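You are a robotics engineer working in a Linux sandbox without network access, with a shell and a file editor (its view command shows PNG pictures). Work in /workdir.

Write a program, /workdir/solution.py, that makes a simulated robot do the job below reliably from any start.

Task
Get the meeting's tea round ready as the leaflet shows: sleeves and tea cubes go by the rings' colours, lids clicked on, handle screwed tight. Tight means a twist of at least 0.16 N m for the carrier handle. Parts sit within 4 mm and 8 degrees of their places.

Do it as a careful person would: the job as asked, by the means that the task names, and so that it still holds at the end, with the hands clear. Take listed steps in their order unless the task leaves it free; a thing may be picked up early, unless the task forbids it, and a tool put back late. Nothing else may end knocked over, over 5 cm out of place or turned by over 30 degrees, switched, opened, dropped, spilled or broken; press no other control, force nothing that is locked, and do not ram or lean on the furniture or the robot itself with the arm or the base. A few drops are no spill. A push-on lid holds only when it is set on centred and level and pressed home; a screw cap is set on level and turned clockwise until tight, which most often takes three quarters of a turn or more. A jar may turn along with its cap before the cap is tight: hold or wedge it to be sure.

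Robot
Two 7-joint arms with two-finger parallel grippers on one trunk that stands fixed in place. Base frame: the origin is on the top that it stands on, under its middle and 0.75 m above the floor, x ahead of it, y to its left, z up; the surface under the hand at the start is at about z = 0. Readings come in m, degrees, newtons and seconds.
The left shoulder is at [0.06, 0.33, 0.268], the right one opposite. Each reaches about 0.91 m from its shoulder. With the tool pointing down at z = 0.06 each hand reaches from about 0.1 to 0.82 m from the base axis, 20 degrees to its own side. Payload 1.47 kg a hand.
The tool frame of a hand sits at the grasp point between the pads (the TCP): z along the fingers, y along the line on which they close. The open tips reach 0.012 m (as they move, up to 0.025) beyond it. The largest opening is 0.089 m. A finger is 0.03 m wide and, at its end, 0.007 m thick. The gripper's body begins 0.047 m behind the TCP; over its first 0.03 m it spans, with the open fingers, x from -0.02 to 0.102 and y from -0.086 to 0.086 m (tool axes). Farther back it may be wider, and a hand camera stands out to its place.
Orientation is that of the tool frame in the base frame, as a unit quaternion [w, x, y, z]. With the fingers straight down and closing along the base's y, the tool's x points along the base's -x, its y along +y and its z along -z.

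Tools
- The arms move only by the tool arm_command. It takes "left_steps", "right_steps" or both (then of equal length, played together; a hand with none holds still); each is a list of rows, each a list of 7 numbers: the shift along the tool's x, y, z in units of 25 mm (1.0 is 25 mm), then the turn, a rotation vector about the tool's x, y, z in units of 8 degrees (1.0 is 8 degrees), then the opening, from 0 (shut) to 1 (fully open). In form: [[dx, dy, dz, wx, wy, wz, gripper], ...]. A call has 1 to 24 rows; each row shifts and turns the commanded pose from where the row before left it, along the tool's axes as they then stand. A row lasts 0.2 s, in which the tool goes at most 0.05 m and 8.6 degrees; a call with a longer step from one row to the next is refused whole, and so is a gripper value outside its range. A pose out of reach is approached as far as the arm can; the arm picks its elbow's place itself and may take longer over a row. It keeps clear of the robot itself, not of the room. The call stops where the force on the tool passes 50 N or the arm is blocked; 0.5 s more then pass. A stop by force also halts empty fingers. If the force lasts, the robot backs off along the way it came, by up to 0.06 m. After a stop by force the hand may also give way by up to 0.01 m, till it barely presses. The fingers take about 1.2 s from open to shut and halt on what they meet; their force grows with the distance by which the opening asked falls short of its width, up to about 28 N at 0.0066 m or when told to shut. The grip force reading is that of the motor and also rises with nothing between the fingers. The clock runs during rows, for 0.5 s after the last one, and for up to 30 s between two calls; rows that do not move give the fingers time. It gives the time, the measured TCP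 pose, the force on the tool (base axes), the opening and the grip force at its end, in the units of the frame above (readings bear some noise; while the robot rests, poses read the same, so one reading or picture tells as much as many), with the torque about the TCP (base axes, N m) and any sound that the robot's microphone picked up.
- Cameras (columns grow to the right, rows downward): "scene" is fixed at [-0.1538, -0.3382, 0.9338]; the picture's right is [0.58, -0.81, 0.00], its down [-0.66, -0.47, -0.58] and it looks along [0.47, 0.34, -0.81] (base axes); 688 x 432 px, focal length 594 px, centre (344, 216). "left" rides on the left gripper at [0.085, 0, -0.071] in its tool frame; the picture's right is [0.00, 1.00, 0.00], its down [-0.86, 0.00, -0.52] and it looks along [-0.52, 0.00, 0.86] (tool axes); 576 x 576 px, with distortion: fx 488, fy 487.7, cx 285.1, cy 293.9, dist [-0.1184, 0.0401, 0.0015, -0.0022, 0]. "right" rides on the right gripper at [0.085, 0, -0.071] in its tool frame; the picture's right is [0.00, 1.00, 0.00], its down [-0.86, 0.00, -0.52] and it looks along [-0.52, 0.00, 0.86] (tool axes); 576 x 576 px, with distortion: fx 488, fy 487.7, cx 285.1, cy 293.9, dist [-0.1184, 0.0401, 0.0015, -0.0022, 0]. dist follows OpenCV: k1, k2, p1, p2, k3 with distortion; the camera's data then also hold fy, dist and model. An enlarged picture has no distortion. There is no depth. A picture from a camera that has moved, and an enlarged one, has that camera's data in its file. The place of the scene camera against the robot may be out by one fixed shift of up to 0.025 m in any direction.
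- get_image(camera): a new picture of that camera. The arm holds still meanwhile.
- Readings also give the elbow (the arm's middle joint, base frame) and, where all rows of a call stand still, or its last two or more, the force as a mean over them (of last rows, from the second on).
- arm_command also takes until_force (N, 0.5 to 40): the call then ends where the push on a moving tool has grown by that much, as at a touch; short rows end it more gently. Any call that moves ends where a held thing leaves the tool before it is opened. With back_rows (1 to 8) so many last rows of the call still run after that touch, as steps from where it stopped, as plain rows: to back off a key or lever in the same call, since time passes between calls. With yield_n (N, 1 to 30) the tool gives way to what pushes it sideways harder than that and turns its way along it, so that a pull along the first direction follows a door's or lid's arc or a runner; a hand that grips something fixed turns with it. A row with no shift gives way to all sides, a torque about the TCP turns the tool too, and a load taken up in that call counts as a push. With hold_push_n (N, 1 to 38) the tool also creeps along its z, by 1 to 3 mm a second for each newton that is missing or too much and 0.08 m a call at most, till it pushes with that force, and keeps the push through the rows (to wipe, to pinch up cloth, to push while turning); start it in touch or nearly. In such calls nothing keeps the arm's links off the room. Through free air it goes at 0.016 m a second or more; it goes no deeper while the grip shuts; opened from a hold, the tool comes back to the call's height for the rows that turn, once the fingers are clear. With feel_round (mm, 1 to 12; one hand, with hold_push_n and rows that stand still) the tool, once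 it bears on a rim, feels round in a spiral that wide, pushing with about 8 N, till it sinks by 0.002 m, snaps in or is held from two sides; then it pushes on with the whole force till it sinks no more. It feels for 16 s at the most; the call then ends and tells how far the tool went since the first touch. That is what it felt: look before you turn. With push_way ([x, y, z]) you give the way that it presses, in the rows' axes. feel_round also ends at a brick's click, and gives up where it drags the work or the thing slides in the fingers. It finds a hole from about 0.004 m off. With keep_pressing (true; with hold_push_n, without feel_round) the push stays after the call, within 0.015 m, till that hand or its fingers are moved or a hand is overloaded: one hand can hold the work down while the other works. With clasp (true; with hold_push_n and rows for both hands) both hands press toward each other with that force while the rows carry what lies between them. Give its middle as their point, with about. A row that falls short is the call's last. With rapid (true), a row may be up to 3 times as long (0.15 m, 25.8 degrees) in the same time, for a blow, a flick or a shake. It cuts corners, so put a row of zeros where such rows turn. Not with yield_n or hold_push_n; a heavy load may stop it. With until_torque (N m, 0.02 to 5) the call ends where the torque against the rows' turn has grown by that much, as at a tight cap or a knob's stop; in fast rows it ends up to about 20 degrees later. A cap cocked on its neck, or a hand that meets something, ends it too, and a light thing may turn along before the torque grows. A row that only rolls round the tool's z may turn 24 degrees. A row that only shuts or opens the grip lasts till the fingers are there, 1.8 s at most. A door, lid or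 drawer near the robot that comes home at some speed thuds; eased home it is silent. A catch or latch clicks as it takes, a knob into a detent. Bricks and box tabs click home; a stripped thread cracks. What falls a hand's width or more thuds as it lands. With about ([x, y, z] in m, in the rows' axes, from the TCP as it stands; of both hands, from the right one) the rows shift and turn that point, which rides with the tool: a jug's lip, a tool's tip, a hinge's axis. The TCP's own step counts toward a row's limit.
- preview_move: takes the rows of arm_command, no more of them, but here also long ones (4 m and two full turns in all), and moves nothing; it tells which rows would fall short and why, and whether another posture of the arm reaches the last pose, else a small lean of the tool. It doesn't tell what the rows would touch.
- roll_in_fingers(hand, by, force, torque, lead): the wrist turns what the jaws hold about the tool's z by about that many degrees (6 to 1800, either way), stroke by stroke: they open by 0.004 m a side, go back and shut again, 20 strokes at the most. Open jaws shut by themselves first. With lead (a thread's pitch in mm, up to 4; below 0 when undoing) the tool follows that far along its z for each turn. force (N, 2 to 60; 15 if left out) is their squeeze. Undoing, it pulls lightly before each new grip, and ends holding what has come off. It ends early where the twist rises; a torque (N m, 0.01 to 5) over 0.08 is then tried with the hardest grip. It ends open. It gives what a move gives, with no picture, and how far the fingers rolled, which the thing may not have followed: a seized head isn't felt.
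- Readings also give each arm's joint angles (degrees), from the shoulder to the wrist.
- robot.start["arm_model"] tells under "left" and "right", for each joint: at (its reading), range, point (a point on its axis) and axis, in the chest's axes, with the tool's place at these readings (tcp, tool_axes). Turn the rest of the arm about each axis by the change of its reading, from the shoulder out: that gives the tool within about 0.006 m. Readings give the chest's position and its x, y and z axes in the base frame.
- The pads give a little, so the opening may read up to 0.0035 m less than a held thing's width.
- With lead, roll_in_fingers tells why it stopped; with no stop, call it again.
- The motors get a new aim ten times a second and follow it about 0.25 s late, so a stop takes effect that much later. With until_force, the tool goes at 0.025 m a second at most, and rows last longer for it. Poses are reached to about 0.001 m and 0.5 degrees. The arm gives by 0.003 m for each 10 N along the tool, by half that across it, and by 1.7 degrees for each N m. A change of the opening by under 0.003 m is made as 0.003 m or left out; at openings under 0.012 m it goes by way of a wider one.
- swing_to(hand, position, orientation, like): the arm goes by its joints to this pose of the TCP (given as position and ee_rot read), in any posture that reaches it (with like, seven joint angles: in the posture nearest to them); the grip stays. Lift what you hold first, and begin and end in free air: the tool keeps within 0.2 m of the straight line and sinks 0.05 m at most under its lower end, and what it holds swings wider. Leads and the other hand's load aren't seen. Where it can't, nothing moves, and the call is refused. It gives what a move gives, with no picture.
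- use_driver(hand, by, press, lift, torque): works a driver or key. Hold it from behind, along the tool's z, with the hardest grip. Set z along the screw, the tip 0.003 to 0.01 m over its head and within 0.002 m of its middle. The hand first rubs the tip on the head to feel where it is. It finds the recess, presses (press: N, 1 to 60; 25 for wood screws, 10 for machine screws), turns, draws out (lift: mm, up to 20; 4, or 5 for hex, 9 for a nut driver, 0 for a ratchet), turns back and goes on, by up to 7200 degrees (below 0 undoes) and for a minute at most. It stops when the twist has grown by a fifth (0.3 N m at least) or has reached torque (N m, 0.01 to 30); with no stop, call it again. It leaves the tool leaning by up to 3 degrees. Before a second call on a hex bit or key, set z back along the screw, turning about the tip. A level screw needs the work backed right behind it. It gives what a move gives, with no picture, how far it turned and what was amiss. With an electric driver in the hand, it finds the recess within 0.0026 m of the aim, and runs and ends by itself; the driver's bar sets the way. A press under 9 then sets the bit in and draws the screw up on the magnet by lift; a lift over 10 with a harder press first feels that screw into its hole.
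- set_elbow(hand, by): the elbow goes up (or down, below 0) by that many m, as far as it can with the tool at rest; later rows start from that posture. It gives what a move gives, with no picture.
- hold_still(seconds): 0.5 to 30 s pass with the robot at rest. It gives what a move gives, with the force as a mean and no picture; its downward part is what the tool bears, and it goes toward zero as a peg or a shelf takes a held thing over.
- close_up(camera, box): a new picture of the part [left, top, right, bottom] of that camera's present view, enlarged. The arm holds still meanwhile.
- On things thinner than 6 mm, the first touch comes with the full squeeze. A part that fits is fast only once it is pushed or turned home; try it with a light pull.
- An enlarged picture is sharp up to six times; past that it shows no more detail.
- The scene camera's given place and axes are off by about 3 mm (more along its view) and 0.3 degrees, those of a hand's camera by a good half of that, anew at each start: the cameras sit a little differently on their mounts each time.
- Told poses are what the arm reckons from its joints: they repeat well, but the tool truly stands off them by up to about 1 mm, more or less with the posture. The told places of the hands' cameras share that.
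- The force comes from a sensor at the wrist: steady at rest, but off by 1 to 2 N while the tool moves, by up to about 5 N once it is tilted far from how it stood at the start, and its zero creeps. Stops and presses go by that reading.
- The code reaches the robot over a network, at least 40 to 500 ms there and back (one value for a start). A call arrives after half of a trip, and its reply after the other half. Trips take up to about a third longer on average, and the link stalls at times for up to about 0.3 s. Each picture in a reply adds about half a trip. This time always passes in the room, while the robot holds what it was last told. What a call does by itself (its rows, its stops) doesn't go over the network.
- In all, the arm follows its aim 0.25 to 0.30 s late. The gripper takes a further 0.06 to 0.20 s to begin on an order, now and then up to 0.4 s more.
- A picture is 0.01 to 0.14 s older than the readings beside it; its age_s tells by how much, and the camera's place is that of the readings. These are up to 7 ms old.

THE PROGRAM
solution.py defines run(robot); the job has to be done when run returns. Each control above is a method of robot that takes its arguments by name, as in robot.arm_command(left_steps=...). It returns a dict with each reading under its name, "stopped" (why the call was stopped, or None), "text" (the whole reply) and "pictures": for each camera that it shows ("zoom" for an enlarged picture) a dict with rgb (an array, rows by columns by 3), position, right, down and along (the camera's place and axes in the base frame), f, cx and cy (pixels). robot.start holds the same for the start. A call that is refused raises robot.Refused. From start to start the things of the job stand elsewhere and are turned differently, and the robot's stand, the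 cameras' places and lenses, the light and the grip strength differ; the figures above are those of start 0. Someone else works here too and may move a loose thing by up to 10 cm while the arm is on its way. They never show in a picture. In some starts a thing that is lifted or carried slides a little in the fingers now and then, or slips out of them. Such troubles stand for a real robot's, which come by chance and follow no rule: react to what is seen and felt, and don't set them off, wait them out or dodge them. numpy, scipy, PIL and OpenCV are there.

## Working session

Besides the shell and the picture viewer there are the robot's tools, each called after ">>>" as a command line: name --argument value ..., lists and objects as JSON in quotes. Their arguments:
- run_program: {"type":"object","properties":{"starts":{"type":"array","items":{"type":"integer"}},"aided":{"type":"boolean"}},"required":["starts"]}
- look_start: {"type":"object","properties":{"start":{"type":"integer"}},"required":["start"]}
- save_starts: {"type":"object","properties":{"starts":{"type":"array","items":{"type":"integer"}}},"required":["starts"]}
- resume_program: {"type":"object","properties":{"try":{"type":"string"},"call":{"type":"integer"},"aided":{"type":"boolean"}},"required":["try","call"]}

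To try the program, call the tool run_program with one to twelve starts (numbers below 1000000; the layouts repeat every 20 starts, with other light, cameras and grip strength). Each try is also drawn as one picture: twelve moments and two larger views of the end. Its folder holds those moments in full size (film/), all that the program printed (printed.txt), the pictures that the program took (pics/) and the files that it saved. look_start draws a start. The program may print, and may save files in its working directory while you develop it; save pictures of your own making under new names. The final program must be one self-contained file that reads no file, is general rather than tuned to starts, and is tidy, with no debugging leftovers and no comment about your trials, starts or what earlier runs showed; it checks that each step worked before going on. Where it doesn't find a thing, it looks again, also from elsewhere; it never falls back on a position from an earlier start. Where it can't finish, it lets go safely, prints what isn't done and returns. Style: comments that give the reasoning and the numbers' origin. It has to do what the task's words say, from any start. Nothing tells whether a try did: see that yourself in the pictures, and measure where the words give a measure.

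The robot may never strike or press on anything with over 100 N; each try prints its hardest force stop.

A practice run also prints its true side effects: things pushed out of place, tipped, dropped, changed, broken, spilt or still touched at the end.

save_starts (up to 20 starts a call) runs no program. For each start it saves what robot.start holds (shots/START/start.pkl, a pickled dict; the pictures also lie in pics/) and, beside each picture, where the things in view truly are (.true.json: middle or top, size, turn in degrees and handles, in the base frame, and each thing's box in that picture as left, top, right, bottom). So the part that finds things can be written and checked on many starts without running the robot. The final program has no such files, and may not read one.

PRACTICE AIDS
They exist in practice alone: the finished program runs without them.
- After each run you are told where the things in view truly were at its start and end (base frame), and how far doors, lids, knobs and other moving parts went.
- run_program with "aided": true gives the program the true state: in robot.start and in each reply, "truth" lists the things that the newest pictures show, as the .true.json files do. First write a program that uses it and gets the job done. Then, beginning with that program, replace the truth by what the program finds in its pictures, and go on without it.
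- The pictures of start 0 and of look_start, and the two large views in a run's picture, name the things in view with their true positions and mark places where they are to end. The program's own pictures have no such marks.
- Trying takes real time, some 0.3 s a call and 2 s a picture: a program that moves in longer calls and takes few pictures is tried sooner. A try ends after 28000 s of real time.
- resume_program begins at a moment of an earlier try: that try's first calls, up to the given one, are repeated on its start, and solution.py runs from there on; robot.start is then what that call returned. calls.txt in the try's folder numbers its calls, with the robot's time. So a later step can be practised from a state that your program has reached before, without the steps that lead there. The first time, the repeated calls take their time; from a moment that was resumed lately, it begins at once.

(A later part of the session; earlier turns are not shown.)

```bash
cd /workdir && cat src/f_bench.py src/g_plan.py
```

```text
# ------------------------------------------------------------------------------------ the bench

class Unfinished(Exception):
    """The job can't be carried on."""


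# In the carrier's frame as first found: the leaflet, whose foot stands 135 mm behind the stud and
# which leans back by 29 degrees, and free spots on the mat. In the base frame: the trunk's foot.
LEAFLET = Block((0, -215, 0), (4, 215, 320)), pose((0.135, 0, -CARRIER_TOP), turn(Y, 29))
MAT_SPOTS = [(x, side * y, MAT_TOP - CARRIER_TOP) for x in (-0.11, -0.04, 0.03) for y in (0.19, 0.26, 0.33)
             for side in (-1, 1)]
TRUNK = [(Block((0, -52, 0), (80, 52, 110)), np.eye(4)), (Block((0, -30, 110), (30, 30, 280)), np.eye(4))]

# Where a camera is held to look straight down: x, y out from the carrier to the hand's side, and
# the height. From 0.44 m it takes in 0.5 m across. The first four cover the hand's half.
LOOKOUTS = [(0.40, 0.12, 0.44), (0.42, 0.34, 0.44), (0.24, 0.32, 0.44), (0.20, 0.08, 0.44),
            (0.36, -0.03, 0.37), (0.31, 0.22, 0.37), (0.33, 0.46, 0.40), (0.20, -0.04, 0.40), (0.22, 0.50, 0.44)]

# Pictures bear out a thing that is there by 0.6 or more, and an empty place by 0.35 or less.
SEEN, GONE = 0.5, 0.35


class Bench:
    """What is known of the table, the ways to bring that up to date, and safe travel over it."""

    def __init__(self, robot):
        self.hands = [Hand(robot, "left"), Hand(robot, "right")]
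        self.working = set(self.hands)      # the hands that are over the table
        self.carrier = self.home = None     # the carrier's pose now, and as first found
        self.fixtures = list(TRUNK)
        self.held = None
        self.things = ([Thing("cup", None) for _ in range(4)] + [Thing("sleeve", c) for c in RING_COLOURS]
                       + [Thing("card", "orange"), Thing("handle", None)]
                       + [Thing("cube", c) for c in RING_COLOURS] + [Thing("lid", None) for _ in range(4)])

    def bodies(self, *but):
        """All that stands on the table, as (shape, pose)."""
        standing = [t for t in self.things if not t.lost and t is not self.held and t not in but]
        return [(CARRIER, self.carrier)] + self.fixtures + [(t.shape, t.T) for t in standing]

    def occluders(self, *but):
        return [(shape, T) for shape, T in self.bodies(*but) if shape is not HOLDER]

    def cloud(self, *but):
        return np.vstack([apply(T, shape.skin) for shape, T in self.bodies(*but)])

    def move_carrier(self, T):
        for thing in self.things:
            if thing.place is not None:
                thing.T = T @ inverse(self.carrier) @ thing.T
        self.carrier = T

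    # Travel

    def use(self, hand):
        """Only one hand works at a time. The other waits high up beside its own shoulder."""
        for other in self.working - {hand}:
            self.rise(other)
            other.swing(pose((0.25, other.sign * 0.58, 0.32), pointing(other.sign * 20)))
        self.working = {hand} - {None}

    def rise(self, hand):
        """Straight up to where a swing, which may sink by 0.05 m, clears the standing handle."""
        if hand.T[2, 3] < 0.28:
            hand.move(shifted(hand.T, (0.3 - hand.T[2, 3]) * Z))

    def route(self, hand, start, goal, opening, load=None, but=()):
        """Goals that lead up, across and down, with 18 mm of air under the hand and its load
        (points in the tool frame) and about as much beside them."""
        cell, corner = 6 * MM, np.array([-0.3, -1.0])
        heights = np.full((220, 340), MAT_TOP, np.float32)
        cloud = self.cloud(*but)
        np.maximum.at(heights, tuple(((cloud[:, :2] - corner) / cell).astype(int).T), cloud[:, 2])
        heights = cv2.dilate(heights, np.ones((5, 5), np.uint8))
        points = np.vstack([Block(low / MM, high / MM).skin for low, high in gripper_boxes(opening)[[0, 1, 4, 5, 10, 12]]]
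                           + ([] if load is None else [load]))
        needed = 0
        for T in [start] + hand.way(start, goal, 0.015):
            world = apply(T, points)
            under = heights[tuple(np.clip((world[:, :2] - corner) / cell, 0, 219.9 + Y[:2] * 120).astype(int).T)]
            needed = max(needed, T[2, 3] + (under + 18 * MM - world[:, 2]).max())
        up, down = ([shifted(T, (needed - T[2, 3]) * Z)] * int(needed > T[2, 3] + 2 * MM) for T in (start, goal))
        return up + down + [goal]

    def travel(self, hand, goal, load=None):
        self.use(hand)
        for leg in self.route(hand, hand.T, goal, max(hand.asked, hand.opening), load):
            if not hand.move(leg):
                raise Unfinished(f"the {hand.side} hand was stopped on its way ({hand.stop})")

    # Looking

    def look_down(self, hand, x, y, height):
        """A picture straight down from a lookout; None if the arm can't get there."""
        self.use(hand)
        self.rise(hand)
        middle = 0 if self.home is None else self.home[1, 3]
        R = pointing(-hand.sign * 90, 31)
        try:
            hand.swing(pose(np.array([x, middle + hand.sign * y, height]) - R @ CAMERA, R))
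        except hand.robot.Refused:
            return None
        return hand.look()

    def find_carrier(self, hands):
        for lookout, hand in itertools.product(LOOKOUTS, hands):
            view = self.look_down(hand, *lookout)
            found = view and find_carrier(view)
            if found is not None:
                return found
        raise Unfinished("the carrier was not found")

    def calibrate(self, hand):
        """Look at the carrier from four sides, for the camera's mount and colour cast."""
        self.use(hand)
        views = []
        for roll in (-130, -45, 45, 130):
            R = pointing(heading(self.carrier[:3, 3] - hand.base) + hand.sign * roll)
            hand.swing(pose(self.carrier[:3, 3] * (1, 1, 0) + 0.03 * R[:, 0] + 0.21 * Z, R))
            views.append(hand.look())
        hand.mount, self.carrier = calibrate(views, self.carrier)
        hand.gains = white_balance(views, self.carrier)
        for view in views:
            view.adjust(hand.mount, hand.gains)
        return [ring_colour(views, self.carrier, well) for well in CARRIER.WELLS]

    def survey(self):
        """Find the carrier, calibrate both cameras on it and find the parts. Gives the rings' colours."""
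        self.carrier = self.home = self.find_carrier(self.hands)
        self.fixtures.append((LEAFLET[0], self.home @ LEAFLET[1]))
        views = []
        for hand in self.hands:
            rings = self.calibrate(hand)
            views += [self.look_down(hand, *lookout) for lookout in LOOKOUTS[:4]]
        if set(rings) != set(RING_COLOURS):
            raise Unfinished("the rings' colours were not made out")
        self.search([view for view in views if view])
        return rings

    def search(self, views):
        """Look for all the lost things in these pictures."""
        for name in dict.fromkeys(t.name for t in self.things if t.lost):
            lost = [t for t in self.things if t.lost and t.name == name]
            # Two things can't share a place: none lies nearer to a middle than the thing's own flank.
            room = {"lid": 20, "cup": 15, "sleeve": 15}.get(lost[0].kind, 4) * MM
            cloud = self.cloud()

            def allowed(point):
                x, y, _ = apply(inverse(self.home), point)
                return point[0] > 0.03 and x < 0.14 and abs(y) < 0.56 and np.hypot(*(cloud - point)[:, :2].T).min() > room

            for thing, (_, T) in zip(lost, search(views, lost[0], self.occluders(), allowed)):
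                thing.T, thing.lost = T, False
                if thing.kind == "card" and tilt(T) < 20:
                    self.fixtures.append((HOLDER, pose(T[:3, 3] * (1, 1, 0) + MAT_TOP * Z, turn(Z, heading(T[:3, 0])))))

    def find(self, thing):
        """Look for a lost thing from one lookout after another, starting near where it last was."""
        last = self.carrier[:3, 3] if thing.T is None else thing.middle

        def distance(hand, x, y, _):
            return length(last[:2] - (x, self.home[1, 3] + hand.sign * y))

        views = []
        for spot in sorted(((hand, *lookout) for hand in self.hands for lookout in LOOKOUTS), key=lambda s: distance(*s)):
            view = self.look_down(*spot)
            if view:
                views = [view] + views[:1]
                self.review(view)
                self.search(views)
                if not thing.lost:
                    return
        raise Unfinished(f"the {thing.name} was not found")

    def review(self, view, *but):
        """Mark the loose things as lost that this picture should show well and doesn't."""
        for thing in self.things:
            if thing.lost or thing.place is not None or thing is self.held or thing in but:
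                continue
            others = self.occluders(thing)
            if view.sees(apply(thing.T, thing.shape.skin), others).mean() > 0.8:
                if judge([view], thing, thing.T, others) < SEEN:
                    thing.lost = best_pose([view], thing, nearby(thing), others, 6 * MM)[0] < GONE

    def inspect(self, view, thing, starts, reach=6 * MM):
        """Take the thing's pose from a close picture; False, and it is lost, if it isn't there."""
        score, T = best_pose([view], thing, starts, self.occluders(thing), reach)
        thing.lost = score < SEEN
        if not thing.lost:
            thing.T = turned_to_mark(view, T) if thing.kind == "lid" else T
        return not thing.lost


def nearby(thing):
    """Poses from which to fit a thing that was seen from afar: its tilt may be well off."""
    if thing.kind == "cube":
        return [thing.T] + cube_poses(thing.middle)
    if tilt(thing.T) > 40:
        return [thing.T]
    level = turned(thing.T, turn_onto(thing.T[:3, 2], Z), thing.middle)
    return [thing.T, level] + [turned(level, turn_onto(Z, up), thing.middle) for up in leaning(10)]


# -------------------------------------------------------------------------------- choosing a grip

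class Grip:
    """How a kind of thing is taken, in mm: its width there, the opening asked for, the height on
    its axis at which the pads meet it, and how far the finger tips reach past that."""

    def __init__(self, width, squeeze, height, depth):
        self.width, self.squeeze, self.height, self.depth = width * MM, squeeze * MM, height * MM, depth * MM


# Sleeves and cups are soft and weigh a few grams: 3 and 5 mm of squeeze hold them and leave no
# dent. The tips stay clear of the carrier's face (sleeve), of the sleeve (cup) and of the lid's
# flange by a millimetre, so that they bear on it, right over the rim, when it is pressed on.
GRIPS = {"sleeve": Grip(60, 57, 28, 15), "cup": Grip(62, 57, 58.6, 10), "cube": Grip(24, 20, 12, 9),
         "lid": Grip(52, 46, 17, 9), "card": Grip(4, 0, 46, 18), "handle": Grip(32, 0, 111, 8)}
SHAFT_GRIPS = [Grip(18, 0, height, 8) for height in (55, 40, 68)]

HOVER = 70 * MM     # from this far back along the fingers the camera has the thing in its middle


class Plan:
    """A hand, its tool's pose in the thing's frame, how wide it comes, and where the thing goes."""

    def __init__(self, hand, grip, hold, opening, cost):
        self.hand, self.grip, self.hold, self.opening, self.cost = hand, grip, hold, opening, cost
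        self.goal = None


def holds(thing, steepest):
    """Ways to hold the thing, as (grip, tool pose in its frame, cost), with the fingers pitched
    against its axis by `steepest` degrees at most."""
    lying = tilt(thing.T) > 45
    grips = SHAFT_GRIPS if thing.kind == "handle" and lying else [GRIPS[thing.kind]]
    # Counted from the side from which the pads close along a level line.
    first = heading(thing.T[2, :3])
    sides = {"cube": (0, 90, 180, 270), "card": (90, 270)}.get(thing.kind, first + np.arange(0, 360, 180 if lying else 15))
    pitches = [p for p in ((30, 38, 45, 52, 60) if lying else (0, 12, 20, 30)) if p <= steepest]
    for (rank, grip), side, pitch, share in itertools.product(enumerate(grips), sides, pitches, (1, 0.6, 0.3)):
        for sign in {-np.sign(pitch), np.sign(pitch)}:
            if share == 1 or pitch > 0:
                back = tip_reach(grip.width) - share * grip.depth
                yield grip, pose(grip.height * Z, pointing(side, sign * pitch)) @ pose(-back * Z), 0.5 * rank + 3 * (1 - share)


def strain(hand, T):
    """How awkward a tool pose is for the arm; infinite where it is plainly out of reach. The
    wrist, 0.25 m behind the TCP, works between 0.17 and 0.7 m from the arm's base."""
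    lean, roll = angle_between(T[:3, 2], -Z), abs(hand.roll(T))
    out = length((T[:3, 3] - 0.25 * T[:3, 2] - hand.base)[:2])
    if lean > 65 or roll > 155 or not 0.17 < out < 0.70:
        return np.inf
    return lean / 12 + (roll / 130) ** 2 + max(0, 0.22 - out) / 0.03 + max(0, out - 0.5) / 0.15


def swept(opening):
    """The gripper's boxes, drawn out along the way by which it comes and goes."""
    return gripper_boxes(opening) - np.array([HOVER * Z, 0 * Z])


def crowding(T, grip, opening, cloud, floor):
    """How close the hand at T comes to other things; infinite where it would touch them or the floor."""
    heights = apply(T, corners(gripper_boxes(grip.width)))[:, 2]
    room = gap(swept(opening), apply(inverse(T), cloud))
    if room < 1.5 * MM or heights[:32].min() < floor + 2 * MM or heights[32:].min() < MAT_TOP + 8 * MM:
        return np.inf
    return max(0, 12 - room / MM) ** 2 / 20


def arm_is_clear(hand, T, cloud):
    """Whether the arm has a posture for T that keeps elbow and wrist, 50 mm thick, off everything."""
    joints = hand.posture(T)
    if joints is None:
        return False
    return all(p[2] > 0.12 and np.linalg.norm(cloud - p, axis=1).min() > 0.075 for p in hand.forward(joints)[1][3:])


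def choose(bench, thing, goals, steepest, receivers=(), shunned=()):
    """The easiest plan that takes the thing from where it is to one of the goals; None if none does.

    receivers: what the thing is put into, which the fingers come close to in any case.
    shunned: tool poses from which a try has failed.
    """
    cloud, goal_cloud = bench.cloud(thing), bench.cloud(thing, *receivers)
    near = cloud[np.linalg.norm(cloud - thing.middle, axis=1) < 0.3]
    floor = np.clip(lowest(thing.shape, thing.T), 0, MAT_TOP)
    picks = []
    for grip, hold, cost in holds(thing, steepest):
        T = thing.T @ hold
        strains = [strain(hand, T) for hand in bench.hands]
        own = apply(inverse(hold), thing.shape.skin)
        if min(strains) == np.inf or gap(gripper_boxes(grip.width + 3 * MM), own) < 0.3 * MM:
            continue
        cost += sum(2 for S in shunned if angle_between(S[:3, 1], T[:3, 1]) % 160 < 20)
        # 7 mm of air on either side of the thing, or 4 where neighbours are in the way.
        tightness, opening = min((crowding(T, grip, opening, near, floor) + extra, opening) for opening, extra
                                 in ((grip.width + 14 * MM, 0), (grip.width + 8 * MM, 1.5)))
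        if tightness < np.inf and gap(swept(opening), own) > 0.3 * MM:
            for hand, awkward in zip(bench.hands, strains):
                change = abs(hand.roll(T) - hand.roll(hand.T)) / 400 + 0.4 * (hand not in bench.working)
                picks.append(Plan(hand, grip, hold, opening, cost + tightness + awkward + change))

    known = {}

    def setting_down(plan, goal):
        T = goal @ plan.hold
        key = plan.hand.side, np.round(T * 40).astype(int).tobytes()
        if key not in known:
            known[key] = strain(plan.hand, T)
            if known[key] < np.inf:
                known[key] += crowding(T, plan.grip, plan.grip.width + 10 * MM, goal_cloud, MAT_TOP)
        return known[key] + abs(plan.hand.roll(T) - plan.hand.roll(thing.T @ plan.hold)) / 400

    # Plans are finished and checked cheapest first; one that fails puts its like further back.
    for _ in range(400):
        plan = min(picks, key=lambda p: p.cost, default=None)
        if plan is None or plan.cost == np.inf:
            return None
        if plan.goal is None:
            costs = [setting_down(plan, goal) for goal in goals]
            plan.cost, plan.goal = plan.cost + min(costs), goals[int(np.argmin(costs))]
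            continue
        hand, grasp, release = plan.hand, thing.T @ plan.hold, plan.goal @ plan.hold
        if arm_is_clear(hand, grasp, cloud) and arm_is_clear(hand, release, cloud):
            bench.use(hand)
            legs = [grasp @ pose(-HOVER * Z), grasp, shifted(grasp, 0.08 * Z), shifted(release, 0.05 * Z), release]
            if hand.can_follow(legs):
                return plan
        picks.remove(plan)
        for other in picks:
            other.cost += 0.5 * (other.hand is hand and angle_between(other.hold[:3, 2], plan.hold[:3, 2]) < 25)
    return None
```

```bash
cd /workdir && cat src/h_job.py dev/trace.py
```

```text
# -------------------------------------------------------------------------------------- the job

# How high each kind's origin ends over the carrier's face, and how far it sinks to get there from
# where it is clear of what takes it (mm).
SEATS = {"sleeve": (-6, 6), "cup": (-22, 44), "cube": (-5, 55), "lid": (33.5, 4.5), "card": (0, 12), "handle": (0, 16.5)}
RIM = CARRIER_TOP + 38 * MM     # of a cup in its well
# The most that the fingers may be pitched against a thing's axis when it is put into its place.
STEEPEST = {"sleeve": 30, "cup": 30, "cube": 30, "lid": 0, "card": 0, "handle": 0}
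TIGHT = 0.24    # N m: half as much again as asked for, as the wrist's sensor is off by up to 0.04


def turns_alike(kind):
    """The turns about its own axis that leave a thing as the leaflet shows it."""
    return {"cube": (0, 90, 180, 270), "card": (0, 180), "lid": (0,)}.get(kind, range(0, 360, 15))


def place_of(kind, well=None):
    """A thing's pose in the carrier's frame. The lids' sip marks point to the card's side."""
    spot = CARRIER.SLOT * (1, 1, 0) if kind == "card" else np.zeros(3) if well is None else well
    return pose(spot + SEATS[kind][0] * MM * Z, turn(Z, 180 * (kind == "lid")))


class Job:
    def __init__(self, robot):
        self.bench = Bench(robot)

    def run(self):
        rings = dict(zip(self.bench.survey(), CARRIER.WELLS))
        for kind in SEATS:
            places = {colour: place_of(kind, well) for colour, well in rings.items()}
            self.step(kind, {"orange": place_of(kind), None: place_of(kind)} if kind in ("card", "handle") else places)

    def step(self, kind, places):
        """Put all things of a kind into their places, those by the hand that is at work first."""
        bench = self.bench
        things = [t for t in bench.things if t.kind == kind]
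        for thing in things:
            thing.failures = []
        while True:
            left = [t for t in things if t.place is None]
            if not left:
                return
            thing = min(left, key=lambda t: (len(t.failures), t.lost or min(
                (length(t.middle - hand.base) for hand in bench.working), default=0)))
            if len(thing.failures) >= 5:
                raise Unfinished(f"the {thing.name} could not be put into its place")
            if thing.lost:
                bench.find(thing)
            if thing.colour in places:
                place = places[thing.colour]
            else:
                free = [p for p in places.values() if not any(t.place is p for t in things)]
                place = min(free, key=lambda p: length(apply(bench.carrier, p[:3, 3]) - thing.middle))
            if not self.bring(thing, place):
                thing.failures.append(bench.last_grasp)

    def bring(self, thing, place):
        """One try at putting the thing into its place; whether it is seen to sit there."""
        bench = self.bench
        receivers = [t for t in bench.things if t.place is not None and length((t.place - place)[:2, 3]) < 0.01]
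        bench.last_grasp = thing.T

        def plan():
            # A cube is let go with its middle 7 mm under the rim.
            raised = shifted(bench.carrier @ place, 36 * MM * Z * (thing.kind == "cube"))
            goals = [raised @ pose(R=turn(Z, a)) for a in turns_alike(thing.kind)]
            direct = choose(bench, thing, goals, STEEPEST[thing.kind], receivers, thing.failures)
            return direct or choose(bench, thing, self.free_spots(thing), 90, shunned=thing.failures)

        chosen = self.take(thing, plan)
        if chosen is None:
            return False
        if length(apply(inverse(bench.carrier), chosen.goal[:3, 3])[:2]) > 0.15:
            return self.stand_up(thing, chosen) and self.bring(thing, place)
        return self.put(thing, chosen, place, receivers)

    def free_spots(self, thing):
        """Poses in which the thing would stand upright on the mat with room all round."""
        cloud = self.bench.cloud(thing)[:, :2]
        spots = sorted(apply(self.bench.home, MAT_SPOTS), key=lambda p: length(p - thing.middle))
        spots = [p for p in spots if np.linalg.norm(cloud - p[:2], axis=1).min() > 0.06][:6]
        return [pose(p - lowest(thing.shape, np.eye(4)) * Z, turn(Z, a)) for p in spots for a in range(0, 360, 20)]

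    # Taking

    def take(self, thing, plan):
        """Look at the thing from close by, go down round it, look again and grip. Gives the plan
        that was followed, or None with the hand empty and clear."""
        bench, seen_from = self.bench, None
        for _ in range(5):
            if thing.lost:
                bench.find(thing)
            chosen = plan()
            if chosen is None:
                return None
            hand, grasp = chosen.hand, thing.T @ chosen.hold
            hover = grasp @ pose(-HOVER * Z)
            hand.asked = chosen.opening
            bench.travel(hand, hover)
            if seen_from is not None and length(seen_from - hover[:3, 3]) < 25 * MM:
                break
            view = hand.look()
            bench.review(view, thing)
            seen_from = hover[:3, 3] if bench.inspect(view, thing, nearby(thing)) else None
        else:
            return None

        bench.last_grasp = grasp
        hand.move(grasp, until_force=3)
        before = thing.middle
        there = length((hand.T - grasp)[:3, 3]) < 4 * MM and bench.inspect(hand.look(), thing, [thing.T], 3 * MM)
        if there and length(thing.middle - before) < 5 * MM:
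            hand.set_opening(chosen.grip.squeeze)
            # The opening may read 3.5 mm under a held thing's width; a soft one gives more.
            if hand.opening > chosen.grip.squeeze + 1.5 * MM or thing.kind in ("sleeve", "cup"):
                chosen.hold = centred(thing, inverse(hand.T) @ thing.T, chosen.grip)
                bench.held = thing
                return chosen
        self.let_go(hand, chosen.opening)
        return None

    def let_go(self, hand, opening, back=HOVER):
        hand.set_opening(opening)
        self.bench.held = None
        hand.move(hand.T @ pose(-back * Z))

    # Carrying

    def carry(self, thing, plan, goal):
        """Carry the thing to the pose `goal` and look at how it sits in the fingers now. Gives
        that picture, or None if the thing is gone."""
        hand = plan.hand
        self.bench.travel(hand, goal @ plan.hold, apply(inverse(plan.hold), thing.shape.skin))
        return self.look_at_load(thing, plan)

    def look_at_load(self, thing, plan):
        hand = plan.hand
        view = hand.look()
        expected = hand.T @ inverse(plan.hold)
        shape = thing.shape
        if thing.kind in ("sleeve", "cup"):
            shape = Squeezed(shape, plan.hold[:3, 1], min(1, (hand.opening + 0.8 * MM) / plan.grip.width))
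        # Between flat pads a thing can slide, and swing about the closing line; a round one can
        # also rock a little.
        rock = 0.2 if thing.kind in ("cube", "card") else 3
        pivot = apply(expected, plan.grip.height * Z)
        fits = []
        for slide, swing in itertools.product((0, 7 * MM), (0, -14, 14)):
            start = shifted(turned(expected, turn(hand.T[:3, 1], swing), pivot), -slide * Z)
            T = fit([view], shape, start, (5, 0.5, 5, rock, 12, 0.2), 4 * MM, colour=thing.tint, axes=hand.T[:3, :3])
            fits.append((support([view], shape, T, colour=thing.tint)[0], T))
            if fits[0][0] > 0.75:
                break
        score, thing.T = max(fits, key=lambda f: f[0])
        if score < GONE or (thing.kind not in ("sleeve", "cup") and hand.opening < plan.grip.squeeze + 1.5 * MM):
            self.bench.held, thing.lost = None, True
            return None
        plan.hold = inverse(thing.T) @ hand.T
        return view

    def stand_up(self, thing, plan):
        """Set the thing down upright on the mat, to be taken anew from above."""
        hand = plan.hand
        if self.carry(thing, plan, shifted(plan.goal, 15 * MM * Z)) is None:
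            return False
        level = turned(thing.T, turn_onto(thing.T[:3, 2], Z), thing.T[:3, 3])
        hand.settle(level @ plan.hold)
        hand.move(shifted(hand.T, (MAT_TOP - 3 * MM - lowest(thing.shape, level)) * Z), 0.002, until_force=2)
        thing.T = hand.T @ inverse(plan.hold)
        self.let_go(hand, min(FULL_OPENING, 2 * thing.shape.skin[:, 1].max() + 20 * MM))
        return self.bench.inspect(hand.look(), thing, nearby(thing)) and tilt(thing.T) < 10

    # Putting

    def aim(self, thing, plan, place, view, receivers):
        """Where the thing is to end, from a picture that shows both it and the carrier."""
        bench = self.bench
        others = bench.occluders()[1:] + [(thing.shape, thing.T)]
        T = fit([view], CARRIER, bench.carrier, (2, 2, 0.3, 0.1, 0.1, 1), 3 * MM, others)
        if support([view], CARRIER, T, others)[0] > GONE:
            bench.move_carrier(T)
        goal = bench.carrier @ place
        for cup in receivers:
            if cup.kind == "cup":
                others = bench.occluders(cup) + [(thing.shape, thing.T)]
                cup.T = fit([view], CUP, cup.T, (0.7, 0.7, 0.3, 0.3, 0.3, 1), 2 * MM, others)
                goal[:2, 3] = apply(cup.T, CUP.height * Z)[:2]
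        # Of the turns that count as the same, the one nearest to how the thing is held.
        now = heading((turn_onto(thing.T[:3, 2], Z) @ thing.T[:3, :3])[:, 0]) - heading(goal[:3, 0])
        exact = {"cube": 90, "card": 180, "lid": 360}.get(thing.kind)
        return goal @ pose(R=turn(Z, now - wrap(now, exact) if exact else now))

    def put(self, thing, plan, place, receivers):
        bench, hand = self.bench, plan.hand
        clear = (SEATS[thing.kind][1] + 10) * MM * Z
        view = self.carry(thing, plan, shifted(pose((bench.carrier @ place)[:3, 3], plan.goal[:3, :3]), clear))
        if view is None:
            return False
        goal = self.aim(thing, plan, place, view, receivers)
        hand.settle(shifted(goal, clear) @ plan.hold)
        fitted = getattr(self, f"lower_{thing.kind}")(thing, plan, goal)
        self.let_go(hand, plan.grip.width + (3 if thing.kind == "cube" else 12) * MM, 90 * MM)

        thing.T = goal
        if not bench.inspect(hand.look(), thing, [goal, hand.T @ pose(90 * MM * Z) @ inverse(plan.hold)], 3 * MM):
            return False
        if fitted and misplaced(thing, bench.carrier @ place) < 0.8:
            thing.place = place
        return thing.place is not None

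    def touch_down(self, plan, goal, force=2):
        """Lower the thing at 10 mm a second till it bears; gives how far it is over its goal."""
        plan.hand.move(shifted(goal, -2 * MM * Z) @ plan.hold, 0.002, until_force=force)
        return (plan.hand.T @ inverse(plan.hold) - goal)[2, 3]

    def lower_sleeve(self, thing, plan, goal):
        self.touch_down(plan, shifted(goal, 1 * MM * Z))
        return True

    def lower_cup(self, thing, plan, goal):
        plan.hand.move(shifted(goal, 12 * MM * Z) @ plan.hold, until_force=2)
        return self.lower_sleeve(thing, plan, goal)

    def lower_cube(self, thing, plan, goal):
        """The fingers' backing strips don't fit into a cup, so the tips go in by 4 mm only."""
        T = goal @ plan.hold
        dip = 4 * MM if angle_between(T[:3, 2], -Z) < 6 else -1 * MM
        tips = apply(T, corners(gripper_boxes(plan.grip.width)[:2]))[:, 2].min()
        plan.hand.move(shifted(T, (RIM - dip - tips) * Z), 0.003, until_force=2)
        return True

    def lower_lid(self, thing, plan, goal):
        """A centred lid drops over the rim and stops 1 mm short of home; one that is off by more
        than about 1.5 mm bears on the rim 3 mm higher, and must not be pressed there."""
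        hand = plan.hand
        if self.touch_down(plan, goal) > 2.8 * MM:
            hand.press(8, feel_round=3)
        return any(hand.press(force) for force in (12, 18, 25, 32, 38))

    def lower_card(self, thing, plan, goal):
        if self.touch_down(plan, goal, 3) > 4 * MM:
            plan.hand.press(8, feel_round=3)
        return True

    def lower_handle(self, thing, plan, goal):
        """The handle slips 12 mm over the stud before its thread starts; three turns make it tight."""
        hand = plan.hand
        if self.touch_down(plan, goal, 3) > 10 * MM:
            hand.press(8, feel_round=3)
        for _ in range(3):
            reply = hand.note(hand.robot.roll_in_fingers(hand=hand.side, by=1440, force=25, torque=TIGHT, lead=1.25))
            if "torque" in (reply["stopped"] or ""):
                return True
        return False


def centred(thing, in_tool, grip):
    """The tool's pose in the thing's frame once the pads have closed on it and centred it."""
    pinch = apply(in_tool, grip.height * Z)
    if thing.kind in ("cube", "card"):
        face = max((side * axis for axis in in_tool[:3, :3].T for side in (-1, 1)), key=lambda axis: axis[1])
        in_tool = turned(in_tool, turn_onto(face, Y), pinch)
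    return inverse(shifted(in_tool, -pinch[1] * Y))


def misplaced(thing, goal):
    """How far the thing is from its goal, as a share of the 4 mm and 8 degrees allowed."""
    off = inverse(goal) @ thing.T
    twist = wrap(heading(off[:3, 0]), 90) if thing.kind in ("cube", "card") else 0
    return max(length(apply(off, thing.shape.middle) - thing.shape.middle) / (4 * MM), np.hypot(tilt(off), twist) / 8)


def run(robot):
    job = Job(robot)
    try:
        job.run()
    except Unfinished as reason:
        print(f"Not finished: {reason}.")
    job.bench.use(None)


# ---- dev tracing (not part of the solution)
import time as _time, pickle as _pickle, functools as _ft, os as _os
_S={'truth':None,'clock':0,'t0':_time.time(),'pic':0}
def mm(v): return np.round(np.asarray(v)*1000,1).tolist()
def P(*a):
    with open('trace.txt','a') as f: print(f"{_S['clock']:5.0f}",*a,file=f)
_NAME={'sleeve':'sleeve','cup':'small tea cup','cube':'cube','lid':'lid','card':'card','handle':'handle'}
def _tr(thing,T=None):
    T=thing.T if T is None else T
    if T is None: return ''
    m=apply(T,thing.shape.middle); s=f"@{np.round(m*1000).astype(int).tolist()} t{tilt(T):.0f}"
    c=[(length(np.array(u['centre'])-m),u) for u in _S['truth'] or [] if _NAME[thing.kind] in u['name'] and (thing.colour not in RING_COLOURS or thing.colour in u['name'])]
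    if c:
        d,u=min(c,key=lambda a:a[0]); s+=f" err{mm(m-np.array(u['centre']))} tt{u['tilt']}"
        if thing.kind in('cube','card','lid'): s+=f" yaw{wrap(heading(T[:3,0])-u['yaw']+90,{'cube':90,'card':180,'lid':360}[thing.kind]):.0f}"
    return s
class _Robot:
    def __init__(s,r): s._r=r; s.start=r.start; s.Refused=r.Refused; s.n=0
    def __getattr__(s,name):
        f=getattr(s._r,name)
        def g(**k):
            s.n+=1
            try: r=f(**k)
            except s._r.Refused as e: P('REFUSED',name,e); raise
            _S['clock']=r.get('clock',_S['clock']); _S['call']=s.n
            if name=='get_image': _S['truth']=r.get('truth'); _S['pic']=s.n
            if name=='preview_move' and 'every row' not in r['text']: P('   preview:',r['text'][:150])
            h=k.get('hand') or ('left' if 'left_steps' in k else 'right')
            st=(r.get('stopped') or '').split(';')[0].split('): ')[-1]
            if name=='roll_in_fingers' or r.get('heard') or 'feel_round' in k or 'hold_push_n' in k or (st and 'as was asked' not in st):
                P(f"   #{s.n} {name}",{a:b for a,b in k.items() if 'steps' not in a},'|',st,'|',{a:b for a,b in r.items() if a in('heard','fingers rolled','strokes') or 'went since' in a},mm(r[h+'_position']),'w',r[h+'_width'],'F',r[h+'_force'],'M',r[h+'_moment'])
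            return r
        return g
def _wrap(owner,name,after):
    f=getattr(owner,name) if owner else globals()[name]
    @_ft.wraps(f)
    def g(*a,**k):
        t=_time.process_time(); r=f(*a,**k); _S['cpu']=_time.process_time()-t; after(r,*a,**k); return r
    setattr(owner,name,g) if owner else globals().__setitem__(name,g)
def _bp(r,views,thing,*a,**k): _S['score']=r[0]; _S['bpT']=r[1]
def _sup(r,*a,**k): _S.setdefault('sups',[]).append(round(float(r[0]),2)); _S['sups']=_S['sups'][-6:]
_wrap(None,'best_pose',_bp); _wrap(None,'support',_sup)
_wrap(Bench,'inspect',lambda r,b,v,t,*a,**k:P(f"  inspect#{_S['pic']}",t.name,f"{_S['score']:.2f}",_tr(t,_S['bpT']),'' if r else 'LOST'))
def _search(r,b,views):
    new=[t for t in b.things if not t.lost and t.name+str(id(t)) in _S.get('lost',{x.name+str(id(x)) for x in b.things})]
    P(f"search#{_S['pic']} cpu{_S['cpu']:.0f} found",[t.name+_tr(t) for t in new] if len(new)<6 else len(new),'missing',[t.name for t in b.things if t.lost])
_s0=Bench.search
def _s1(b,views): _S['lost']={x.name+str(id(x)) for x in b.things if x.lost}; return _s0(b,views)
Bench.search=_s1; _wrap(Bench,'search',_search)
_r0=Bench.review
def _r1(b,view,*but):
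    was=[t for t in b.things if t.lost]; _r0(b,view,*but)
    for t in b.things:
        if t.lost and t not in was: P(f"  review#{_S['pic']} LOST",t.name,_tr(t))
Bench.review=_r1
def _ch(r,b,t,goals,*a,**k):
    if r is None: P('plan',t.name,'NONE',f"cpu{_S['cpu']:.1f}"); return
    G=t.T@r.hold; Rr=r.goal@r.hold
    P('plan',t.name,r.hand.side,f"cost{r.cost:.1f} lean{angle_between(G[:3,2],-Z):.0f}/{angle_between(Rr[:3,2],-Z):.0f} roll{r.hand.roll(G):.0f}/{r.hand.roll(Rr):.0f} open{r.opening*1000:.0f} goal{np.round(r.goal[:2,3]*1000).astype(int).tolist()} cpu{_S['cpu']:.1f} call{_S['call']}")
_wrap(None,'choose',_ch)
_wrap(Job,'look_at_load',lambda r,j,t,p:P(f"  load#{_S['pic']}",t.name,_S['sups'][-1],_tr(t),'w',mm(p.hand.opening),'in tool',mm(inverse(p.hold)[:3,3]),'' if r else 'GONE'))
_wrap(Job,'aim',lambda r,j,t,*a:P('  aim',mm(r[:3,3]),'carrier',mm(j.bench.carrier[:3,3]),f"{heading(j.bench.carrier[:3,0]):.1f}",_S['sups'][-1]))
_wrap(Job,'touch_down',lambda r,j,p,*a:P('  touch',mm(r),'at',mm((p.hand.T@inverse(p.hold))[:2,3]),'F',p.hand.force.tolist(),'stop' if p.hand.stop else ''))
_wrap(Job,'put',lambda r,j,t,p,place,*a:P('  =>',t.name,'OK' if r else 'FAILED',f"{misplaced(t,j.bench.carrier@place):.2f}"))
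_wrap(Job,'take',lambda r,j,t,*a:None if r else P('  take FAILED',t.name))
_wrap(Bench,'calibrate',lambda r,b,h:P('calib',h.side,mm(h.mount[:3,3]),mm(b.carrier[:3,3]),r))
_run=run
def run(robot):
    try: _run(_Robot(robot))
    except Exception:
        import traceback; P(traceback.format_exc()); raise
    finally:
        import resource
        P(f"END real{_time.time()-_S['t0']:.0f} cpu{_time.process_time():.0f} mem{resource.getrusage(resource.RUSAGE_SELF).ru_maxrss//1024}")
```

>>> run_program --starts '[0,6,7,16]' --aided true

```text
start 0: the program ran to its end; ended at 664 s after 445 calls; force stops 0; side effects: none; picture: runs/013_start0/film.png
truly, at the start (base frame, m): green cup sleeve middle [0.357, 0.21, 0.022], turned -90.0 degrees; small tea cup middle [0.452, 0.305, 0.038], turned -90.0 degrees; green tea cube middle [0.288, -0.171, 0.02], turned 130.0 degrees; red cup sleeve middle [0.452, -0.11, 0.022], turned -90.0 degrees; small tea cup middle [0.237, -0.317, 0.038], turned 61.0 degrees; red tea cube middle [0.21, 0.183, 0.02], turned -133.0 degrees; yellow cup sleeve middle [0.357, -0.11, 0.022], turned -90.0 degrees; small tea cup middle [0.357, 0.305, 0.038], turned -90.0 degrees; yellow tea cube middle [0.247, 0.338, 0.02], turned 25.0 degrees; blue cup sleeve middle [0.452, 0.21, 0.022], turned -90.0 degrees; small tea cup middle [0.439, -0.192, 0.038], turned 75.0 degrees; blue tea cube middle [0.229, -0.119, 0.02], turned 124.0 degrees; room card middle [0.222, 0.1, 0.031], turned -90.0 degrees; cup lid middle [0.452, 0.4, 0.017], turned -90.0 degrees; cup lid middle [0.482, -0.305, 0.017], turned 180.0 degrees; cup lid middle [0.345, 0.388, 0.017], turned -179.0 degrees
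truly, at the end (base frame, m): green cup sleeve middle [0.431, 0.098, 0.044], turned -105.0 degrees; small tea cup middle [0.43, 0.098, 0.044], turned -120.0 degrees; green tea cube middle [0.43, 0.1, 0.031], turned 179.0 degrees; red cup sleeve middle [0.429, 0.002, 0.044], turned -75.0 degrees; small tea cup middle [0.335, 0.002, 0.044], turned 96.0 degrees; red tea cube middle [0.433, 0.002, 0.031], turned -92.0 degrees; yellow cup sleeve middle [0.334, 0.098, 0.044], turned -75.0 degrees; small tea cup middle [0.334, 0.098, 0.044], turned -120.0 degrees; yellow tea cube middle [0.334, 0.098, 0.031], turned -7.0 degrees; blue cup sleeve middle [0.335, 0.002, 0.044], turned -106.0 degrees; small tea cup middle [0.429, 0.002, 0.044], turned 93.0 degrees; blue tea cube middle [0.335, 0.005, 0.031], turned 93.0 degrees; room card middle [0.222, 0.1, 0.031], turned -90.0 degrees; cup lid middle [0.452, 0.4, 0.017], turned -90.0 degrees; cup lid middle [0.345, 0.388, 0.017], turned -179.0 degrees; carrier handle middle [0.24, 0.029, 0.023], turned -24.0 degrees
Not finished: the blue cube could not be put into its place.

start 6: the program ran to its end; ended at 771 s after 519 calls; force stops 0; side effects: none; picture: runs/013_start6/film.png
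truly, at the start (base frame, m): green cup sleeve middle [0.287, 0.166, 0.022], turned -74.0 degrees; small tea cup middle [0.427, 0.27, 0.038], turned -162.0 degrees; green tea cube middle [0.149, -0.188, 0.02], turned -96.0 degrees; red cup sleeve middle [0.393, -0.161, 0.022], turned 28.0 degrees; small tea cup middle [0.402, -0.255, 0.038], turned -90.0 degrees; red tea cube middle [0.143, 0.184, 0.02], turned -106.0 degrees; yellow cup sleeve middle [0.307, -0.16, 0.022], turned -90.0 degrees; small tea cup middle [0.194, 0.335, 0.038], turned 22.0 degrees; yellow tea cube middle [0.163, 0.254, 0.02], turned -135.0 degrees; blue cup sleeve middle [0.402, 0.16, 0.022], turned -90.0 degrees; small tea cup middle [0.202, -0.332, 0.038], turned -95.0 degrees; blue tea cube middle [0.166, -0.146, 0.02], turned 139.0 degrees; room card middle [0.172, 0.05, 0.031], turned -90.0 degrees; cup lid middle [0.403, 0.376, 0.017], turned -179.0 degrees; cup lid middle [0.389, -0.389, 0.017], turned -15.0 degrees; cup lid middle [0.31, 0.274, 0.017], turned 149.0 degrees
truly, at the end (base frame, m): green cup sleeve middle [0.38, 0.048, 0.044], turned -90.0 degrees; small tea cup middle [0.38, 0.047, 0.044], turned 167.0 degrees; green tea cube middle [0.384, 0.048, 0.031], turned -8.0 degrees; red cup sleeve middle [0.379, -0.049, 0.044], turned 43.0 degrees; small tea cup middle [0.38, -0.049, 0.044], turned -57.0 degrees; red tea cube middle [0.378, -0.052, 0.031], turned -96.0 degrees; yellow cup sleeve middle [0.284, 0.048, 0.044], turned -60.0 degrees; small tea cup middle [0.284, 0.048, 0.044], turned -39.0 degrees; yellow tea cube middle [0.285, 0.045, 0.031], turned -178.0 degrees; blue cup sleeve middle [0.283, -0.049, 0.044], turned -120.0 degrees; small tea cup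 middle [0.284, -0.048, 0.044], turned -53.0 degrees; blue tea cube middle [0.289, -0.048, 0.031], turned 177.0 degrees; room card middle [0.172, 0.05, 0.031], turned -90.0 degrees; cup lid middle [0.403, 0.376, 0.017], turned -179.0 degrees; cup lid middle [0.389, -0.389, 0.017], turned -15.0 degrees; cup lid middle [0.31, 0.274, 0.017], turned 149.0 degrees
Not finished: the blue cube was not found.

start 7: the program ran to its end; ended at 822 s after 525 calls; force stops 0; side effects: none; picture: runs/013_start7/film.png
truly, at the start (base frame, m): green cup sleeve middle [0.361, 0.237, 0.022], turned -59.0 degrees; small tea cup middle [0.452, 0.305, 0.038], turned -90.0 degrees; green tea cube middle [0.231, -0.2, 0.02], turned -152.0 degrees; red cup sleeve middle [0.452, -0.11, 0.022], turned -90.0 degrees; small tea cup middle [0.247, -0.297, 0.038], turned 175.0 degrees; red tea cube middle [0.286, 0.243, 0.02], turned 139.0 degrees; yellow cup sleeve middle [0.362, -0.165, 0.022], turned 106.0 degrees; small tea cup middle [0.178, 0.365, 0.035], turned -98.0 degrees; yellow tea cube middle [0.262, 0.351, 0.02], turned -143.0 degrees; blue cup sleeve middle [0.452, 0.21, 0.022], turned -90.0 degrees; small tea cup middle [0.18, -0.12, 0.036], turned 105.0 degrees; blue tea cube middle [0.272, -0.154, 0.02], turned 163.0 degrees; room card middle [0.222, 0.1, 0.031], turned -90.0 degrees; cup lid middle [0.513, 0.419, 0.015], turned -122.0 degrees; cup lid middle [0.509, -0.358, 0.013], turned -160.0 degrees; cup lid middle [0.357, 0.4, 0.017], turned -90.0 degrees
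truly, at the end (base frame, m): green cup sleeve middle [0.429, 0.098, 0.044], turned -74.0 degrees; small tea cup middle [0.429, 0.098, 0.044], turned -112.0 degrees; green tea cube middle [0.43, 0.099, 0.031], turned -91.0 degrees; red cup sleeve middle [0.429, 0.003, 0.044], turned -76.0 degrees; small tea cup middle [0.43, 0.003, 0.044], turned -151.0 degrees; red tea cube middle [0.428, 0.002, 0.031], turned 90.0 degrees; yellow cup sleeve middle [0.333, 0.097, 0.044], turned 137.0 degrees; small tea cup middle [0.333, 0.097, 0.044], turned -65.0 degrees; yellow tea cube middle [0.337, 0.096, 0.031], turned -164.0 degrees; blue cup sleeve middle [0.334, 0.002, 0.044], turned -120.0 degrees; small tea cup middle [0.334, 0.002, 0.044], turned 137.0 degrees; blue tea cube middle [0.334, 0.007, 0.031], turned -172.0 degrees; room card middle [0.222, 0.1, 0.031], turned -90.0 degrees; cup lid middle [0.513, 0.419, 0.015], turned -122.0 degrees; cup lid middle [0.509, -0.358, 0.013], turned -160.0 degrees; cup lid middle [0.357, 0.4, 0.017], turned -90.0 degrees
Not finished: the blue cube could not be put into its place.

start 16: the program ran to its end; ended at 749 s after 532 calls; force stops 0; side effects: none; picture: runs/013_start16/film.png
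truly, at the start (base frame, m): green cup sleeve middle [0.357, 0.11, 0.022], turned -90.0 degrees; small tea cup middle [0.452, 0.205, 0.038], turned -90.0 degrees; green tea cube middle [0.217, -0.294, 0.02], turned 153.0 degrees; red cup sleeve middle [0.466, -0.261, 0.022], turned 90.0 degrees; small tea cup middle [0.341, -0.321, 0.038], turned 55.0 degrees; red tea cube middle [0.294, 0.104, 0.02], turned -79.0 degrees; yellow cup sleeve middle [0.372, -0.192, 0.022], turned 85.0 degrees; small tea cup middle [0.223, 0.276, 0.038], turned -26.0 degrees; yellow tea cube middle [0.222, 0.144, 0.02], turned 78.0 degrees; blue cup sleeve middle [0.438, 0.126, 0.022], turned -170.0 degrees; small tea cup middle [0.181, -0.202, 0.036], turned 82.0 degrees; blue tea cube middle [0.273, -0.249, 0.02], turned 60.0 degrees; room card middle [0.222, 0.0, 0.031], turned -90.0 degrees; cup lid middle [0.461, 0.353, 0.016], turned 63.0 degrees; cup lid middle [0.452, -0.4, 0.017], turned -90.0 degrees; cup lid middle [0.351, 0.36, 0.015], turned 169.0 degrees
truly, at the end (base frame, m): green cup sleeve middle [0.43, -0.001, 0.044], turned -106.0 degrees; small tea cup middle [0.429, -0.002, 0.044], turned -118.0 degrees; green tea cube middle [0.433, -0.002, 0.031], turned -179.0 degrees; red cup sleeve middle [0.429, -0.098, 0.044], turned 89.0 degrees; small tea cup middle [0.335, -0.098, 0.044], turned 101.0 degrees; red tea cube middle [0.43, -0.1, 0.031], turned -91.0 degrees; yellow cup sleeve middle [0.334, -0.002, 0.044], turned 102.0 degrees; small tea cup middle [0.334, -0.003, 0.044], turned -57.0 degrees; yellow tea cube middle [0.332, -0.006, 0.031], turned 114.0 degrees; blue cup sleeve middle [0.335, -0.099, 0.044], turned 176.0 degrees; small tea cup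 middle [0.429, -0.098, 0.044], turned 47.0 degrees; blue tea cube middle [0.338, -0.101, 0.031], turned 95.0 degrees; room card middle [0.222, 0.0, 0.031], turned -90.0 degrees; cup lid middle [0.461, 0.354, 0.016], turned 63.0 degrees; cup lid middle [0.452, -0.4, 0.017], turned -90.0 degrees; cup lid middle [0.351, 0.36, 0.015], turned 169.0 degrees
Not finished: the yellow cube could not be put into its place.
```

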